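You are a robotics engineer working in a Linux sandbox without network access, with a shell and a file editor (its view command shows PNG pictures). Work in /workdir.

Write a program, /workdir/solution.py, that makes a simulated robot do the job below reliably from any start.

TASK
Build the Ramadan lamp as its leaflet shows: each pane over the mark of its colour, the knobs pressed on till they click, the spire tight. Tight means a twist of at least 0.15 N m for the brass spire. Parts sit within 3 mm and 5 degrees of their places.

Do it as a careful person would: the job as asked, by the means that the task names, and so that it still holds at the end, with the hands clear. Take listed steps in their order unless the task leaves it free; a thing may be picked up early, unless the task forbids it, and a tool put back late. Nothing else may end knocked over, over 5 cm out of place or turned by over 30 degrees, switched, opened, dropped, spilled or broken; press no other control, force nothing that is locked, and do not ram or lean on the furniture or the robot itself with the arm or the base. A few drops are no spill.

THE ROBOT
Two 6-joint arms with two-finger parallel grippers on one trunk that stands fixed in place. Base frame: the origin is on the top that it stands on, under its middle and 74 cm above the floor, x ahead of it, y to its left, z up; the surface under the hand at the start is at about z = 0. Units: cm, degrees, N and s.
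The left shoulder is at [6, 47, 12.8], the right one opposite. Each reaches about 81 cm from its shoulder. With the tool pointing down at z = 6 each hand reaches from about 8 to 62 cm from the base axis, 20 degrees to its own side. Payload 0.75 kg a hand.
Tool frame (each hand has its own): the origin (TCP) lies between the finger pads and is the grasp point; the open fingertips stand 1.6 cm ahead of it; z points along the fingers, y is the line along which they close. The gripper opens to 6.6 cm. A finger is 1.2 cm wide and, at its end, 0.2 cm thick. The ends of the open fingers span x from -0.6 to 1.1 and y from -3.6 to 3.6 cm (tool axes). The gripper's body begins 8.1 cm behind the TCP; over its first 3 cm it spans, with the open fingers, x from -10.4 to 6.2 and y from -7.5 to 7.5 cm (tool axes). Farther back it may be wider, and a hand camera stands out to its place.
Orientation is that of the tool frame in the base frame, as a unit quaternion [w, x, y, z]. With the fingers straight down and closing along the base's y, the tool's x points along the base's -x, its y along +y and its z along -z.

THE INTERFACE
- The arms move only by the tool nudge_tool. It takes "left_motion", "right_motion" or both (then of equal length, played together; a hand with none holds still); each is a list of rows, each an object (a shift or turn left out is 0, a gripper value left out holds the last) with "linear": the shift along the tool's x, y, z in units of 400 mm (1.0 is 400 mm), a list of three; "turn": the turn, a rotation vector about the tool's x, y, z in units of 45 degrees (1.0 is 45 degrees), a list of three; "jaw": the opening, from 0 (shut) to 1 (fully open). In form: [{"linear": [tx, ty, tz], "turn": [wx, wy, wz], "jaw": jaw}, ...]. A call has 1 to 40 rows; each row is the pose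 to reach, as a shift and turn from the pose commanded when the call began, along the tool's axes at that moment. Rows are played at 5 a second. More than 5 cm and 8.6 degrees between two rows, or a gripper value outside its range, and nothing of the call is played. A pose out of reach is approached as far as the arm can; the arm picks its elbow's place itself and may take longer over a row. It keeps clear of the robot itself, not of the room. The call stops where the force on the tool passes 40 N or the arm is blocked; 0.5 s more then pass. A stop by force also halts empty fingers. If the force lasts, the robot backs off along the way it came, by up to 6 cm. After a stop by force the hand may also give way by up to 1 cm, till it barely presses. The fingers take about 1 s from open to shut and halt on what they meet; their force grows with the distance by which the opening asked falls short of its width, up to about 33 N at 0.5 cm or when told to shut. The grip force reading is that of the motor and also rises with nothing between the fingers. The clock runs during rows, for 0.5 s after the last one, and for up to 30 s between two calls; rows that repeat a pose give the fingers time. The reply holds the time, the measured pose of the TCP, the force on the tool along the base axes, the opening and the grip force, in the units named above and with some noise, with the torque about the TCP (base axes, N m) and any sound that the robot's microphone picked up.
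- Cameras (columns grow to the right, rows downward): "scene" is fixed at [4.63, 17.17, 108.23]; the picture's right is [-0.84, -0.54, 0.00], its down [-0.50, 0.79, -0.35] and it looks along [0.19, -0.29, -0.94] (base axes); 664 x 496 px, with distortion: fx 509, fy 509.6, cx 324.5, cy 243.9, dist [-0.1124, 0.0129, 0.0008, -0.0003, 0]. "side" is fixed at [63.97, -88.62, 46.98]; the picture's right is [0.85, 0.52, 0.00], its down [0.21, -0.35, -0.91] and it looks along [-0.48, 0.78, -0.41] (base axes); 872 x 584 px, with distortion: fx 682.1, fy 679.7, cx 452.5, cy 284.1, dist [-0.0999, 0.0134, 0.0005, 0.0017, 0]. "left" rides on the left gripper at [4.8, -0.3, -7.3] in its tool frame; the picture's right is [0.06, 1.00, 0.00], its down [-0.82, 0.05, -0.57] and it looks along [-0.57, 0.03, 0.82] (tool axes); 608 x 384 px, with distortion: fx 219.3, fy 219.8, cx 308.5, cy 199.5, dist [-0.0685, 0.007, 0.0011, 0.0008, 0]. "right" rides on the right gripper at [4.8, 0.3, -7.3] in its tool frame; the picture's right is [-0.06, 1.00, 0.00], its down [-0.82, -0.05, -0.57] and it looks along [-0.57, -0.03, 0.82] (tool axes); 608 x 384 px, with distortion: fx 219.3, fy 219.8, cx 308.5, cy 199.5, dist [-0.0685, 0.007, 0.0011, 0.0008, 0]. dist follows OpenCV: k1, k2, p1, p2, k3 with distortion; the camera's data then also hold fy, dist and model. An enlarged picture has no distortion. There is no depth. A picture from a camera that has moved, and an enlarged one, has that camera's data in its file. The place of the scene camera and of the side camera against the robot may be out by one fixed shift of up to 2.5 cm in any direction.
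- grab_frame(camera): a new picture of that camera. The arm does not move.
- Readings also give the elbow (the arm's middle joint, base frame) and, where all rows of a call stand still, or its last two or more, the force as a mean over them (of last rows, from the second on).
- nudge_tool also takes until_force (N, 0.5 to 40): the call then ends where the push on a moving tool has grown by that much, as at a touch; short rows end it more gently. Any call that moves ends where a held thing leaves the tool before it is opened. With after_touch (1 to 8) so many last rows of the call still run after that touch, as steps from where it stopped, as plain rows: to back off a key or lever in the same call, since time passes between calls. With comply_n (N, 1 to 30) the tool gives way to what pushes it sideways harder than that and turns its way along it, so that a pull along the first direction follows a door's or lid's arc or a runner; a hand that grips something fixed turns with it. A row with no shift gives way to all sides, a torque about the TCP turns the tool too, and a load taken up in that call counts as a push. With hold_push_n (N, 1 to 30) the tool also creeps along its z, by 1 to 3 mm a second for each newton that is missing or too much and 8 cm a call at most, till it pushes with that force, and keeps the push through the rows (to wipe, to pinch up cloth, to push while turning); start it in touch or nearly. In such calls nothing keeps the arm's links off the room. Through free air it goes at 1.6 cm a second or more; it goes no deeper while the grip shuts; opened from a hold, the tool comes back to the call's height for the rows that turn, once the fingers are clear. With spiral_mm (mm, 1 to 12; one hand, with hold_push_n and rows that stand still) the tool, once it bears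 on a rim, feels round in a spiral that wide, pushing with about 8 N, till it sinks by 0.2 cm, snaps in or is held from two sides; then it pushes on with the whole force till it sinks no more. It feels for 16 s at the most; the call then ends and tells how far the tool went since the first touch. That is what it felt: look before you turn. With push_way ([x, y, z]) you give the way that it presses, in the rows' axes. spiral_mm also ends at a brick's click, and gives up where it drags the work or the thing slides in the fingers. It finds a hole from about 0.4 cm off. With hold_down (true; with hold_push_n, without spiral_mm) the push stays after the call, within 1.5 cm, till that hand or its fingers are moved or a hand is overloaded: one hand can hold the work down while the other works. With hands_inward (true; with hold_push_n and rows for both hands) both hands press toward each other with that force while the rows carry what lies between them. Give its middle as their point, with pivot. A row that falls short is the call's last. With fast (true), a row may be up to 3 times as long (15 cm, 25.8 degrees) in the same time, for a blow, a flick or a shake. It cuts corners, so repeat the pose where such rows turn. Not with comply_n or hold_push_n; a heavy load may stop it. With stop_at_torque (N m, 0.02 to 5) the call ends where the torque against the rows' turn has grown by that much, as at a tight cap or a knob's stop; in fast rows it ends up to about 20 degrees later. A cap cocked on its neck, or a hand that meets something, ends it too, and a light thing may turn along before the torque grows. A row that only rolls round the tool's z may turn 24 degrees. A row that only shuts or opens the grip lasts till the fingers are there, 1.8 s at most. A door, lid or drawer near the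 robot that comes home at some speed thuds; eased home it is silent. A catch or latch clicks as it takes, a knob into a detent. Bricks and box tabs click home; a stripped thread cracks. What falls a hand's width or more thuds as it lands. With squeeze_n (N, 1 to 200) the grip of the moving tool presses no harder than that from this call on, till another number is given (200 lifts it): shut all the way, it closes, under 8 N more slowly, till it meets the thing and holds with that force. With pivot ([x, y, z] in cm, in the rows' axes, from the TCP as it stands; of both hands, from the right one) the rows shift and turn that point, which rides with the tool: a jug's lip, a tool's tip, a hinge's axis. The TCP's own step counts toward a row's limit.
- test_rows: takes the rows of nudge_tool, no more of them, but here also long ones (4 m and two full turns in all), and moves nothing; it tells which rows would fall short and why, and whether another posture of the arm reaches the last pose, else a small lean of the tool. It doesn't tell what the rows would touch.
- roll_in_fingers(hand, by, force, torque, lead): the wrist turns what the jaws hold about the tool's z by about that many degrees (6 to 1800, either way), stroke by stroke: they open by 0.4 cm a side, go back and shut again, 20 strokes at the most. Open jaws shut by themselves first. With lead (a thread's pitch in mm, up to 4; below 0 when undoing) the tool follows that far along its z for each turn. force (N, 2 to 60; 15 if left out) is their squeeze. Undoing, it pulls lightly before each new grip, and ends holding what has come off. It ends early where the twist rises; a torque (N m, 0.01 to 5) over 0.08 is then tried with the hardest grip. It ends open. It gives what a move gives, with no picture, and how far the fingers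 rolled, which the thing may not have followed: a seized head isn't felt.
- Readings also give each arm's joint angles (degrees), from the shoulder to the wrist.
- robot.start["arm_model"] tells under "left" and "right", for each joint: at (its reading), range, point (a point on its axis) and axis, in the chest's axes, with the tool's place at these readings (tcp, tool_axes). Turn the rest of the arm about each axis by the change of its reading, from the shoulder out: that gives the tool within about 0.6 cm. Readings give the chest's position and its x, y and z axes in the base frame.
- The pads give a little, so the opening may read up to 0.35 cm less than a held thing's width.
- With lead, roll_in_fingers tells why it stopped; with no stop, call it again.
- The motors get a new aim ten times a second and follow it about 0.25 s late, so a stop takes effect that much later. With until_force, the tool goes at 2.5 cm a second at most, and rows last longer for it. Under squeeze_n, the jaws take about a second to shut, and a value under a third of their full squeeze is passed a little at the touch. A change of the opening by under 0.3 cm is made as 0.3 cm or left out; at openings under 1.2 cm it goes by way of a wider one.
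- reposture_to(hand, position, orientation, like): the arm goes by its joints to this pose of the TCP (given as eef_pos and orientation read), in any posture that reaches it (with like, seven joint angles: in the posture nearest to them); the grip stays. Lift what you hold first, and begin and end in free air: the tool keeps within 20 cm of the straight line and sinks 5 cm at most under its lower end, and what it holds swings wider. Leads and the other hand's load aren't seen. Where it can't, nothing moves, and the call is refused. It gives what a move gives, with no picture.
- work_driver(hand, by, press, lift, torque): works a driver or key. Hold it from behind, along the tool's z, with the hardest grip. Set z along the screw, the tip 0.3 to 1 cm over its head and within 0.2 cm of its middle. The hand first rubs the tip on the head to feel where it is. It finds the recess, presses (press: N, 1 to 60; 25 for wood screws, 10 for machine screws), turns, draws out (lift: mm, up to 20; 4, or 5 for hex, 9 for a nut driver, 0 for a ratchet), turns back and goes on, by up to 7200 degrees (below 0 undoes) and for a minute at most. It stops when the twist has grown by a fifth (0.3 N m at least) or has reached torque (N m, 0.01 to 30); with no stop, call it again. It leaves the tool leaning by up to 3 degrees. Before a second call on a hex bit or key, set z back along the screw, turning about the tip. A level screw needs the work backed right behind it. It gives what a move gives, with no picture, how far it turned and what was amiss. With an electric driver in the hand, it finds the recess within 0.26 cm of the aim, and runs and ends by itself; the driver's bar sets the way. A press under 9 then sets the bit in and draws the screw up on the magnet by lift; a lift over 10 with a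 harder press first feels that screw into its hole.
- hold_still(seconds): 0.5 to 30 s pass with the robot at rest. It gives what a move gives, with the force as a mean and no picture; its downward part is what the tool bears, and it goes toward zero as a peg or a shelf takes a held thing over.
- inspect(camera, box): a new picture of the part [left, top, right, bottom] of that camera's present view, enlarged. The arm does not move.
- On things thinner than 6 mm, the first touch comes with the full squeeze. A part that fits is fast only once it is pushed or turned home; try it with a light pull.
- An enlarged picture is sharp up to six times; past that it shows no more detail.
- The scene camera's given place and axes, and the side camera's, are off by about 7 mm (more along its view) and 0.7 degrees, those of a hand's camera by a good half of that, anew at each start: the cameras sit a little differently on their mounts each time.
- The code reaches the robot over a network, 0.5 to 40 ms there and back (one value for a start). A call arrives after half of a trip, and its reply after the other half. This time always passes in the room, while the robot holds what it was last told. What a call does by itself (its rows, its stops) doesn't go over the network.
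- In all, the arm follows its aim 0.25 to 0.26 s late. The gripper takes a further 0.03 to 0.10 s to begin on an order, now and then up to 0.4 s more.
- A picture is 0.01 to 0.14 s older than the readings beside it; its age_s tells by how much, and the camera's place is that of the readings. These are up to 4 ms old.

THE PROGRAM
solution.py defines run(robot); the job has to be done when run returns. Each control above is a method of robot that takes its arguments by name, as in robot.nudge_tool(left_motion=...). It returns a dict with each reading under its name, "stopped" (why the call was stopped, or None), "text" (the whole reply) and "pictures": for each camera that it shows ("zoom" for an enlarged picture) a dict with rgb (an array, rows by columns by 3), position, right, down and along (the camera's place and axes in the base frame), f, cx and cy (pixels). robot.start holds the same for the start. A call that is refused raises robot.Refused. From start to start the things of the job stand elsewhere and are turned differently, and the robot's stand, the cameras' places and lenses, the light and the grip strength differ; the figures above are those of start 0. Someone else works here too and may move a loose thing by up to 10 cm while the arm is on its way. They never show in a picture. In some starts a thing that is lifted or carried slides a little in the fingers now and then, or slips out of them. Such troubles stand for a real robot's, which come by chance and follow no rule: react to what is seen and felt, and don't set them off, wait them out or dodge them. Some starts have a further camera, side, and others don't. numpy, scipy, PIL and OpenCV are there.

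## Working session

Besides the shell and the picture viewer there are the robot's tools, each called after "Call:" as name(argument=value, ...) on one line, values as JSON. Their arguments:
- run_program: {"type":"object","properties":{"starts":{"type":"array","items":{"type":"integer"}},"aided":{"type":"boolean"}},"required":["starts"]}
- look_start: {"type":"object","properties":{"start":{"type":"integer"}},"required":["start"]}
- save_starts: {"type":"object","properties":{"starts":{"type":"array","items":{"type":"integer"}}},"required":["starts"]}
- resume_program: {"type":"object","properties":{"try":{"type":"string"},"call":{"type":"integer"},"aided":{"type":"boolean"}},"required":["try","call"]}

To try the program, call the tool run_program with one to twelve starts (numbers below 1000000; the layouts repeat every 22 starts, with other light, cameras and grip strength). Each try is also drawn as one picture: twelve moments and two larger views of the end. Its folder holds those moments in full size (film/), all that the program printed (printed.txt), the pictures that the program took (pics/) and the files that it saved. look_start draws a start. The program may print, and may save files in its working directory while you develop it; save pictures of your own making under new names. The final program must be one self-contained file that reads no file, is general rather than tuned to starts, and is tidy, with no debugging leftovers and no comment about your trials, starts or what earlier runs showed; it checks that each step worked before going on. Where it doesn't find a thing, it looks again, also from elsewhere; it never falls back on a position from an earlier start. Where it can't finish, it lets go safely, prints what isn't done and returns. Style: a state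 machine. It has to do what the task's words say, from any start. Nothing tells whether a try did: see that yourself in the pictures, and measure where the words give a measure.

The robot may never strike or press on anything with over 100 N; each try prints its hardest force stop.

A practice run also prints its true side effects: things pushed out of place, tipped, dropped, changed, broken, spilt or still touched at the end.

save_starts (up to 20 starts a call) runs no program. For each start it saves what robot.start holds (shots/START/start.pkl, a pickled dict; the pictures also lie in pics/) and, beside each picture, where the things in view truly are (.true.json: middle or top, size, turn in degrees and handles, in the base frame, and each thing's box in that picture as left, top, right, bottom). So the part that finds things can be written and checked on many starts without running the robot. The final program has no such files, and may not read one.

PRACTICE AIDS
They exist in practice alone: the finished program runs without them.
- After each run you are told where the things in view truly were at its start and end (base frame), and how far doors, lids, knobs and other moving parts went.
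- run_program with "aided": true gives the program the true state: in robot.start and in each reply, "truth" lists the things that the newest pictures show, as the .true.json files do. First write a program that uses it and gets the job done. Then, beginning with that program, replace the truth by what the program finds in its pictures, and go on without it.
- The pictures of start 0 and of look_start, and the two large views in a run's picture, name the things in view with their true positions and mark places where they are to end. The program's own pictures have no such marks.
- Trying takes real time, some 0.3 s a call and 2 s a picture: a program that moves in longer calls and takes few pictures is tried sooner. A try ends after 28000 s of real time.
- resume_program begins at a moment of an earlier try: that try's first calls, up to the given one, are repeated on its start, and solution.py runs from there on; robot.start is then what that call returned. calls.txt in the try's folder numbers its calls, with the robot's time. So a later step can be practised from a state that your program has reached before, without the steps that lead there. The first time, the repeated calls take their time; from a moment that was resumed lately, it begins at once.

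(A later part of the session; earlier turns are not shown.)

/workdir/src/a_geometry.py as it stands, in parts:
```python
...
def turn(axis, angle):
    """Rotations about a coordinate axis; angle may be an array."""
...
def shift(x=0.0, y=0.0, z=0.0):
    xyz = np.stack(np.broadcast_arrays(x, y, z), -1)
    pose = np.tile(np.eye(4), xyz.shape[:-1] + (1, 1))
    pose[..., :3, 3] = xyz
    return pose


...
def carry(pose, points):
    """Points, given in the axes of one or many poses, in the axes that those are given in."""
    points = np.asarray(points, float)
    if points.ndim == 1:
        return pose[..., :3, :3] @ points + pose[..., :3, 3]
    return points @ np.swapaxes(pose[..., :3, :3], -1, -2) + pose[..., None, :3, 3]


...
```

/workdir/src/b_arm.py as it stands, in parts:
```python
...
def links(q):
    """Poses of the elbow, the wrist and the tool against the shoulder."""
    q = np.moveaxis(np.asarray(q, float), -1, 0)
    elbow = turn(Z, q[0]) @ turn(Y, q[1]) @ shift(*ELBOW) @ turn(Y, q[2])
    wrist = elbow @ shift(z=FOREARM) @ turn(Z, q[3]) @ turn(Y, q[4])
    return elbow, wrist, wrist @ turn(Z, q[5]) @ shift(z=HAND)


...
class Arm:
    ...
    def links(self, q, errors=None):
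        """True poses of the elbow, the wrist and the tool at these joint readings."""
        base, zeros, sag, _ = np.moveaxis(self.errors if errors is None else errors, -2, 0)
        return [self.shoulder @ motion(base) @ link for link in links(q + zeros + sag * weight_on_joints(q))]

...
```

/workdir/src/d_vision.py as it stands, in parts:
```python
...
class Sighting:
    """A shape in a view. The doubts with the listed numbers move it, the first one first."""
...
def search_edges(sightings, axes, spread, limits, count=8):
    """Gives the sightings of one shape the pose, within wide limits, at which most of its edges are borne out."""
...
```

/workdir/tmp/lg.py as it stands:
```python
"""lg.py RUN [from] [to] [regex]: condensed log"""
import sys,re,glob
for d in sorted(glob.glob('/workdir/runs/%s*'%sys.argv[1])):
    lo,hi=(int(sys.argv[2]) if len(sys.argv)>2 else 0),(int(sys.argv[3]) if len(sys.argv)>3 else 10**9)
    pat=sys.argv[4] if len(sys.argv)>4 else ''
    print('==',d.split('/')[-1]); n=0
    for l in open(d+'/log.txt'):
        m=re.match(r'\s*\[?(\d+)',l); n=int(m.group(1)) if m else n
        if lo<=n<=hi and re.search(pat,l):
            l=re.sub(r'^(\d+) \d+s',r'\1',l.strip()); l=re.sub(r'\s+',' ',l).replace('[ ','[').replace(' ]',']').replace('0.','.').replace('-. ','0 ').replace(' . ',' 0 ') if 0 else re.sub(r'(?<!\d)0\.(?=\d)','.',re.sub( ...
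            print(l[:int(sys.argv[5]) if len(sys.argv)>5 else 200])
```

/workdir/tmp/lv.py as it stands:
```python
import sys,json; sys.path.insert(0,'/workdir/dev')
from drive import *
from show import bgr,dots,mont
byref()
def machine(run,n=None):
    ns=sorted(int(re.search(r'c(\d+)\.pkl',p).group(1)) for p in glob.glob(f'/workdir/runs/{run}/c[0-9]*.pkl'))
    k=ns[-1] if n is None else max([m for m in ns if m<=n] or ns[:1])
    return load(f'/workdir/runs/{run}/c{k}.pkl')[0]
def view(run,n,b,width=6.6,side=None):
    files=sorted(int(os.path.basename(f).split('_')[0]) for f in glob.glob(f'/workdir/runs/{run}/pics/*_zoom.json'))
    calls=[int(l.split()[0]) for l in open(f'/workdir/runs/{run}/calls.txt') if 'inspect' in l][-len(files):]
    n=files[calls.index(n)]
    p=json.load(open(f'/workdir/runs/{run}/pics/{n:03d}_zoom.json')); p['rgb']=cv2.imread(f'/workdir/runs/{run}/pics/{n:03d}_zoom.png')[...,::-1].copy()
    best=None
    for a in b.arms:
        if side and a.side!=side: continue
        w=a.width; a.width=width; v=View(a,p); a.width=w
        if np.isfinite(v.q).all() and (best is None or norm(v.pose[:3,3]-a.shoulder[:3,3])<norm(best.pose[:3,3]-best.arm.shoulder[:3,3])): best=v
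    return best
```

Call:
run_program(starts=[2,1], aided=true)

```text
start 2: the program ran to its end; ended at 827 s after 621 calls; force stops 0; side effects: none; picture: runs/036_start2/film.png
truly, at the start (base frame, cm): six-sided frame middle [38.5, -11.6, 7.3], turned 1.0 degrees; battery candle middle [30.7, 26.2, 4.3], turned -163.0 degrees; red pane middle [47.5, 26.8, 5.7], turned -20.0 degrees; green pane middle [43.1, 15.0, 5.7], turned -20.0 degrees; red pane middle [46.0, 22.9, 5.7], turned -20.0 degrees; green pane middle [41.6, 11.0, 5.7], turned -20.0 degrees; red pane middle [44.6, 18.9, 5.7], turned -20.0 degrees; green pane middle [40.2, 7.1, 5.7], turned -20.0 degrees; six-sided collar middle [40.4, -32.5, 1.7], turned -98.0 degrees; brass dome middle [41.6, -55.7, 5.9], turned 108.0 degrees; large blue bead middle [32.4, 16.5, 1.1], turned -90.0 degrees; small white bead middle [16.5, 14.5, 0.8], turned -141.0 degrees; corner knob middle [11.6, -22.3, 0.6], turned 73.0 degrees; corner knob middle [22.9, 1.1, 0.6], turned -19.0 degrees; corner knob middle [25.5, -17.1, 0.6], turned 114.0 degrees; corner knob middle [18.7, -11.8, 0.6], turned -11.0 degrees
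truly, at the end (base frame, cm): six-sided frame middle [37.1, -16.6, 7.3], turned 2.0 degrees; battery candle middle [30.7, 26.2, 4.3], turned -163.0 degrees; red pane middle [47.5, 26.8, 5.7], turned -20.0 degrees; green pane middle [43.1, 15.0, 5.7], turned -20.0 degrees; red pane middle [46.0, 22.9, 5.7], turned -20.0 degrees; green pane middle [41.6, 11.0, 5.7], turned -20.0 degrees; red pane middle [44.6, 18.9, 5.7], turned -20.0 degrees; green pane middle [40.2, 7.1, 5.7], turned -20.0 degrees; six-sided collar middle [40.4, -32.5, 1.7], turned -98.0 degrees; brass dome middle [42.0, -55.9, 5.9], turned 109.0 degrees; large blue bead middle [32.4, 16.5, 1.1], turned -90.0 degrees; small white bead middle [16.5, 14.5, 0.8], turned -141.0 degrees; corner knob middle [11.6, -22.3, 0.6], turned 73.0 degrees; corner knob middle [22.9, 1.1, 0.6], turned -19.0 degrees; corner knob middle [25.5, -17.1, 0.6], turned 114.0 degrees; corner knob middle [18.7, -11.8, 0.6], turned -11.0 degrees

start 1: the program ran to its end; ended at 601 s after 499 calls; force stops 0; side effects: none; picture: runs/036_start1/film.png
truly, at the start (base frame, cm): six-sided frame middle [32.7, -1.4, 7.3], turned -89.0 degrees; battery candle middle [41.2, 12.9, 4.3], turned 76.0 degrees; red pane middle [32.1, 32.9, 5.7], turned -3.0 degrees; green pane middle [31.4, 20.4, 5.7], turned -3.0 degrees; red pane middle [31.9, 28.7, 5.7], turned -3.0 degrees; green pane middle [31.1, 16.2, 5.7], turned -3.0 degrees; red pane middle [31.6, 24.5, 5.7], turned -3.0 degrees; green pane middle [30.8, 12.0, 5.7], turned -3.0 degrees; six-sided collar middle [40.9, -22.3, 1.7], turned -89.0 degrees; brass dome middle [45.0, -42.1, 5.9], turned -14.0 degrees; large blue bead middle [40.4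, 20.1, 1.1], turned 45.0 degrees; small white bead middle [22.6, 10.6, 0.8], turned 36.0 degrees; corner knob middle [9.4, 3.6, 0.6], turned 158.0 degrees; corner knob middle [18.7, -4.0, 0.6], turned -118.0 degrees; corner knob middle [29.2, -13.2, 1.9], turned -73.0 degrees; corner knob middle [47.1, 4.3, 0.6], turned 125.0 degrees
truly, at the end (base frame, cm): six-sided frame middle [32.7, -1.4, 7.3], turned -89.0 degrees; battery candle middle [41.2, 12.9, 4.3], turned 76.0 degrees; red pane middle [32.1, 32.9, 5.7], turned -3.0 degrees; green pane middle [31.4, 20.4, 5.7], turned -3.0 degrees; red pane middle [31.9, 28.7, 5.7], turned -3.0 degrees; green pane middle [31.1, 16.2, 5.7], turned -3.0 degrees; red pane middle [31.6, 24.5, 5.7], turned -3.0 degrees; green pane middle [30.8, 12.0, 5.7], turned -3.0 degrees; six-sided collar middle [40.9, -22.3, 1.7], turned -89.0 degrees; brass dome middle [45.5, -41.5, 5.9], turned -15.0 degrees; large blue bead middle [40.4, 20.1, 1.1], turned 45.0 degrees; small white bead middle [22.6, 10.6, 0.8], turned 36.0 degrees; corner knob middle [9.4, 3.6, 0.6], turned 158.0 degrees; corner knob middle [18.7, -4.0, 0.6], turned -118.0 degrees; corner knob middle [29.2, -13.2, 1.9], turned -73.0 degrees; corner knob middle [47.1, 4.3, 0.6], turned 125.0 degrees
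```

```bash
cd /workdir; python tmp/lg.py 036 0 9999 'SETBACK|calibrated|END|^neck|^rod|^gripped|^lifted|^waited|^shaken' 200 | head -130
```

```text
== 036_start1
2 SETBACK the left arm was stopped: out of reach
127 calibrated [32.15 -1.27 0. 0. 0. 31.32] [.02 .02 .01 .02 .04 .01 .02 .01 .02 0. .02 .04 .01 .01 .02 .02 .01 .01]
neck0 .00876494433070494
gripped [.6 .08 .11] tilt 0 2.07 27.9
lifted [.59 .11 .04] tilt 0 2.07 27.7
waited [.79 .11 .24] tilt 0 2.07 27.7
shaken [.65 .1 .04] tilt 1 2.07 28.0
neck20 .1614452169648226
gripped [.68 .12 0.] tilt 0 2.07 27.5
lifted [.63 .11 -.06] tilt 0 2.07 28.3
waited [.73 .11 .24] tilt 1 2.07 28.3
shaken [.61 .07 -.02] tilt 1 2.07 27.9
neck-20 .18308100786739928
gripped [.64 .08 0.] tilt 0 2.07 27.5
lifted [.61 .16 -.04] tilt 0 2.07 27.7
waited [.81 .16 .26] tilt 1 2.07 27.7
shaken [.66 .13 -.04] tilt 1 2.07 28.4
rod0 .01058922441199197
gripped [.58 .09 .05] tilt 0 .51 28.1
lifted [.62 .16 .01] tilt 0 .51 28.3
waited [.72 .16 .21] tilt 1 .51 28.3
shaken [.62 .1 -.05] tilt 1 .51 27.9
neck50 1.0749496491024784
gripped [.64 -.18 -.11] tilt 0 2.04 28.1
lifted [.63 -.15 -.11] tilt 0 2.04 27.9
waited [.73 -.15 .09] tilt 0 2.04 27.9
shaken [.68 -.13 -.17] tilt 0 2.04 28.4
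rod40 .7031909751864726
gripped [.65 -.04 .04] tilt 0 .37 28.1
lifted [.74 .01 -.03] tilt 0 .37 27.5
waited [.74 .01 .07] tilt 0 .37 27.5
shaken [.64 -.03 -.05] tilt 0 .37 27.8
END cpu 38 MB 352
== 036_start2
128 SETBACK the pictures of the frame do not agree
256 calibrated [36.95 -16.5 0. 0. 0. 1.99] [.02 .02 .04 .01 .03 .01 .03 .01 .01 .04 .01 .01 .01 .02 .02 .01 .01 .01]
neck0 .006004118108771242
gripped [.62 -.21 .07] tilt 0 2.11 32.8
lifted [.63 -.21 .01] tilt 0 2.11 32.6
waited [.73 -.21 .21] tilt 0 2.11 32.6
shaken [.67 -.23 .06] tilt 1 2.11 33.2
neck20 .16565808834901918
gripped [.58 -.22 .06] tilt 0 2.11 33.3
lifted [.52 -.17 .05] tilt 0 2.11 33.6
waited [.62 -.17 .25] tilt 0 2.11 33.6
shaken [.53 -.21 .03] tilt 0 2.11 32.5
neck-20 .16974059250093884
gripped [.63 -.12 .03] tilt 0 2.11 32.7
lifted [.63 -.12 -.07] tilt 0 2.11 32.5
waited [.73 -.22 .13] tilt 1 2.11 32.5
shaken [.6 -.17 -.06] tilt 1 2.11 32.9
rod0 .005814585265680907
gripped [.57 -.24 .13] tilt 0 .51 32.7
lifted [.66 -.17 .12] tilt 0 .51 33.4
waited [.76 -.27 .32] tilt 0 .51 33.4
shaken [.69 -.16 .08] tilt 1 .51 32.7
neck50 1.0635324768327983
gripped [.76 -.09 -.1] tilt 0 2.07 32.4
lifted [.8 -.08 -.15] tilt 0 2.07 32.8
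waited [.8 -.08 .05] tilt 1 2.07 32.8
shaken [.73 -.15 -.15] tilt 1 2.07 32.5
rod40 .6951811808015301
gripped [.72 -.14 .03] tilt 0 .51 32.9
lifted [.73 -.12 -.06] tilt 1 .51 32.8
waited [.83 -.22 .24] tilt 0 .51 32.8
shaken [.75 -.16 -.05] tilt 0 .51 33.2
END cpu 51 MB 373
```

```bash
cd /workdir && grep -h " cal \|SETBACK the pic" runs/036_start2/log.txt | awk '{printf "%s(%s):%s%s ", $1,$2, substr($4,1,1), $5}'; echo; head -4 runs/036_start1/log.txt | cut -c1-600; grep -B1 "out of reach" runs/034_start1/log.txt | cut -c1-500; ls runs/036_start2/film; cat > tmp/c2.py <<'E'
from lv import *
R='036_start2'; m=machine(R,256); b=m.bench; F=b.the(frame).pose
calls=[int(l.split()[0]) for l in open(f'/workdir/runs/{R}/calls.txt') if 'inspect' in l]
L=[(int(l.split()[0]),l.split()[3]) for l in open(f'/workdir/runs/{R}/log.txt') if ' cal ' in l and int(l.split()[0])<=128]
for n,s in L:
    v=view(R,n,b,side=s); r=[]
    for P in (F,shift(38.35,-11.5)@turn(Z,1)):
        S=[Sighting(v,FRAME,P,[])]; search_edges(S,P@shift(z=5),np.array([.4,.4,.4,1,1,1]),[.6,.6,0,0,0,2],2); r.append(S[0].agreeing)
    T=v.arm.links(v.q)[2]; print(n,s,np.array(r),carry(T,PAD),v.q.round())
E
cd tmp; python c2.py
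```

```text
73(121s):r0.81 76(126s):r0.81 79(130s):r0.82 82(134s):r0.81 85(141s):r0.81 88(147s):r0.8 91(152s):r0.83 94(158s):r0.22 97(164s):r0.22 101(177s):l0.85 104(185s):l0.45 107(190s):l0.74 110(193s):l0.82 114(201s):l0.21 119(213s):l0.31 122(216s):l0.26 125(221s):l0.27 128(225s):l0.5 128(225s):tpictures 199(339s):r0.82 202(344s):r0.83 205(349s):r0.83 208(353s):r0.82 211(363s):r0.79 216(377s):r0.82 219(380s):r0.82 222(385s):r0.84 225(391s):r0.81 230(401s):l0.79 233(407s):l0.83 236(411s):l0.85 239(414s):l0.82 242(419s):l0.83 245(428s):l0.82 248(433s):l0.81 252(437s):l0.81 256(443s):l0.86 
0 0s state take_bearings
   [2] None left hand out of reach, approached as far as the arm can: row 19 (row 19: the arm is stretched; short by 1.9 cm and 2.0 degrees)
2 7s SETBACK the left arm was stopped: out of reach
2 7s state recover
693 935s state search
   [716] None left hand out of reach, approached as far as the arm can: row 16 (row 16: the arm can't take that pose from this posture; short by 2.0 cm and 4.0 degrees)
716 972s SETBACK the left arm was stopped: out of reach
00_0s.png
01_30s.png
02_75s.png
03_102s.png
04_140s.png
05_184s.png
06_267s.png
07_338s.png
08_428s.png
09_542s.png
10_742s.png
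11_827s.png
73 right [0.25 0.81] [24.24 -4.16 24.28] [ 84.  21.  64. -40.  98. 161.]
76 right [0.25 0.8 ] [ 45.03 -23.66  27.78] [ 14.  14.  69.  38.  94. 138.]
79 right [0.27 0.82] [ 30.14 -27.31  23.54] [ 13. -39. 140.  58.  47. 100.]
82 right [0.23 0.82] [ 24.61 -21.57  22.91] [ 65. -40. 137. -28.  35. 162.]
85 right [0.2  0.81] [ 32.64 -13.38  22.11] [ 58.   6.  83. -14.  79.  -3.]
88 right [0.22 0.8 ] [ 20.88 -11.72  21.73] [ 96.   4. 103. -58.  86. -76.]
91 right [0.21 0.83] [23.4  -1.31 21.87] [ 89.  46.  36. -58. 118. -85.]
94 right [0.84 0.21] [ 46.86 -26.68  25.13] [   9.   17.   71.   40.   94. -167.]
97 right [0.82 0.21] [ 23.91 -22.07  22.28] [  77.  -41.  141.  -52.   41. -142.]
101 left [0.84 0.27] [31.81 -1.7  19.46] [-62.  16.  77.   2.  56.   0.]
104 left [0.81 0.34] [36.21  7.74 21.84] [ -36.    0.  106.  -59.   44. -121.]
107 left [0.82 0.28] [22.83 -0.96 24.33] [ -78.    1.   97.   31.   46. -144.]
110 left [0.84 0.31] [19.83 -9.91 25.46] [ -88.   36.   38.   37.   89. -134.]
114 left [0.81 0.32] [43.14  1.4  27.63] [ -39.   37.   29.  -33.   92. -164.]
119 left [0.84 0.36] [44.37  4.49 23.65] [-34.  31.  48. -37.  85. 143.]
122 left [0.82 0.31] [34.9   6.55 23.59] [-46.  -2. 100. -28.  41. 146.]
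125 left [0.85 0.27] [21.01 -1.34 23.04] [-87.   3. 104.  58.  49. 128.]
128 left [0.83 0.26] [ 26.03 -10.63  22.12] [-83.  43.  35.  40.  87. 136.]
```

```bash
cd /workdir; wc -l src/*.py; ls dev tmp | head -100; cat solution.py
```

```text
   120 src/a_geometry.py
   211 src/b_arm.py
   125 src/c_shapes.py
   287 src/d_vision.py
   136 src/e2_things.py
   124 src/e_room.py
   282 src/f_bench.py
   113 src/g_survey.py
   172 src/h_plan.py
   279 src/i_skills.py
   219 src/j_machine.py
  2068 total
dev:
__pycache__
drive.py
edge.py
fake.py
harness.py
kin.py
shapes.py
show.py
simple.py

tmp:
__pycache__
a.png
b.png
ba.py
bench0.pkl
bench1.pkl
bench10.pkl
bench11.pkl
bench2.pkl
bench3.pkl
bench4.pkl
bench5.pkl
bench6.pkl
bench7.pkl
bench8.pkl
bench9.pkl
c1.py
c2.py
cal.pkl
cal.py
cal2.py
d1.py
e1.py
ed.py
f1.py
f2.py
f3.py
fr.pkl
fr2.pkl
g1.py
g2.py
g3.py
g4.py
k1.py
k2.py
k3.py
l1.py
lg.py
log.txt
ls.py
lv.py
m.png
m1.py
mem.py
mont.py
o1.py
o1.txt
o2.py
o2.txt
o3.py
o4.py
p1.py
q1.py
s1.py
s2.py
s3.py
s4.py
t1.py
import sys; sys.path.insert(0,'/workdir/dev')
from drive import *
def stop(m,s):
    if s!='choose': return
    b=m.bench; D=b.the(dome); robot=b.left.robot
    def tr(a,w):
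        photograph(a); t=[t for t in robot.truth if 'dome' in t['name']][0]; e=carry(a.tool@a.grip,DOME.middle)
        log(w,np.array(t['centre'])-e,'tilt',t.get('tilt'),a.width,a.reply[a.side+'_gripper_force'])
    ax=turn(Z,[0,15,30,45])
    for name,G in [('neck0',grips((0,0,6.45),.6,2.2,[0],ax,[1.5])),('neck20',grips((0,0,6.45),.6,2.2,[20],ax,[1.5])),('neck-20',grips((0,0,6.45),.6,2.2,[-20],ax,[1.5])),
                   ('rod0',grips((0,0,8),.5,.6,[0],ax,[1.5])),('neck50',grips((0,0,6.6),1.0,2.2,[50,-50],ax,[1.5])),('rod40',grips((0,0,8.8),1.5,.6,[40,-40],ax,[1.5]))]:
        try:
            examine(b,D); a=b.right; dome.grips=G
            c=grip_costs(a,dome,D.pose[None],[6],b.obstacles(D))[0]; g,t=np.unravel_index(c.argmin(),c.shape); log(name,c.min())
            if not np.isfinite(c.min()): continue
            mv=Move(a,D,G[g],dome.twins[t],D.pose@dome.twins[t],None,D.pose@dome.twins[t]); grasp(b,mv); tr(a,'gripped')
            a.step_to(shift(z=1.5)@a.tool,.6); tr(a,'lifted'); robot.hold_still(seconds=8); tr(a,'waited')
            for k in range(2):
                for d in(3,-3,-3,3): q=a.q.copy(); q[0]+=d; a.follow([q])
            tr(a,'shaken'); put_down(b,mv)
        except Setback as e:
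            log('SETBACK',e); a.held=None; a.set_jaw(4)
    return True
def run(robot):
    go(robot,pics=1,stop=stop)
```

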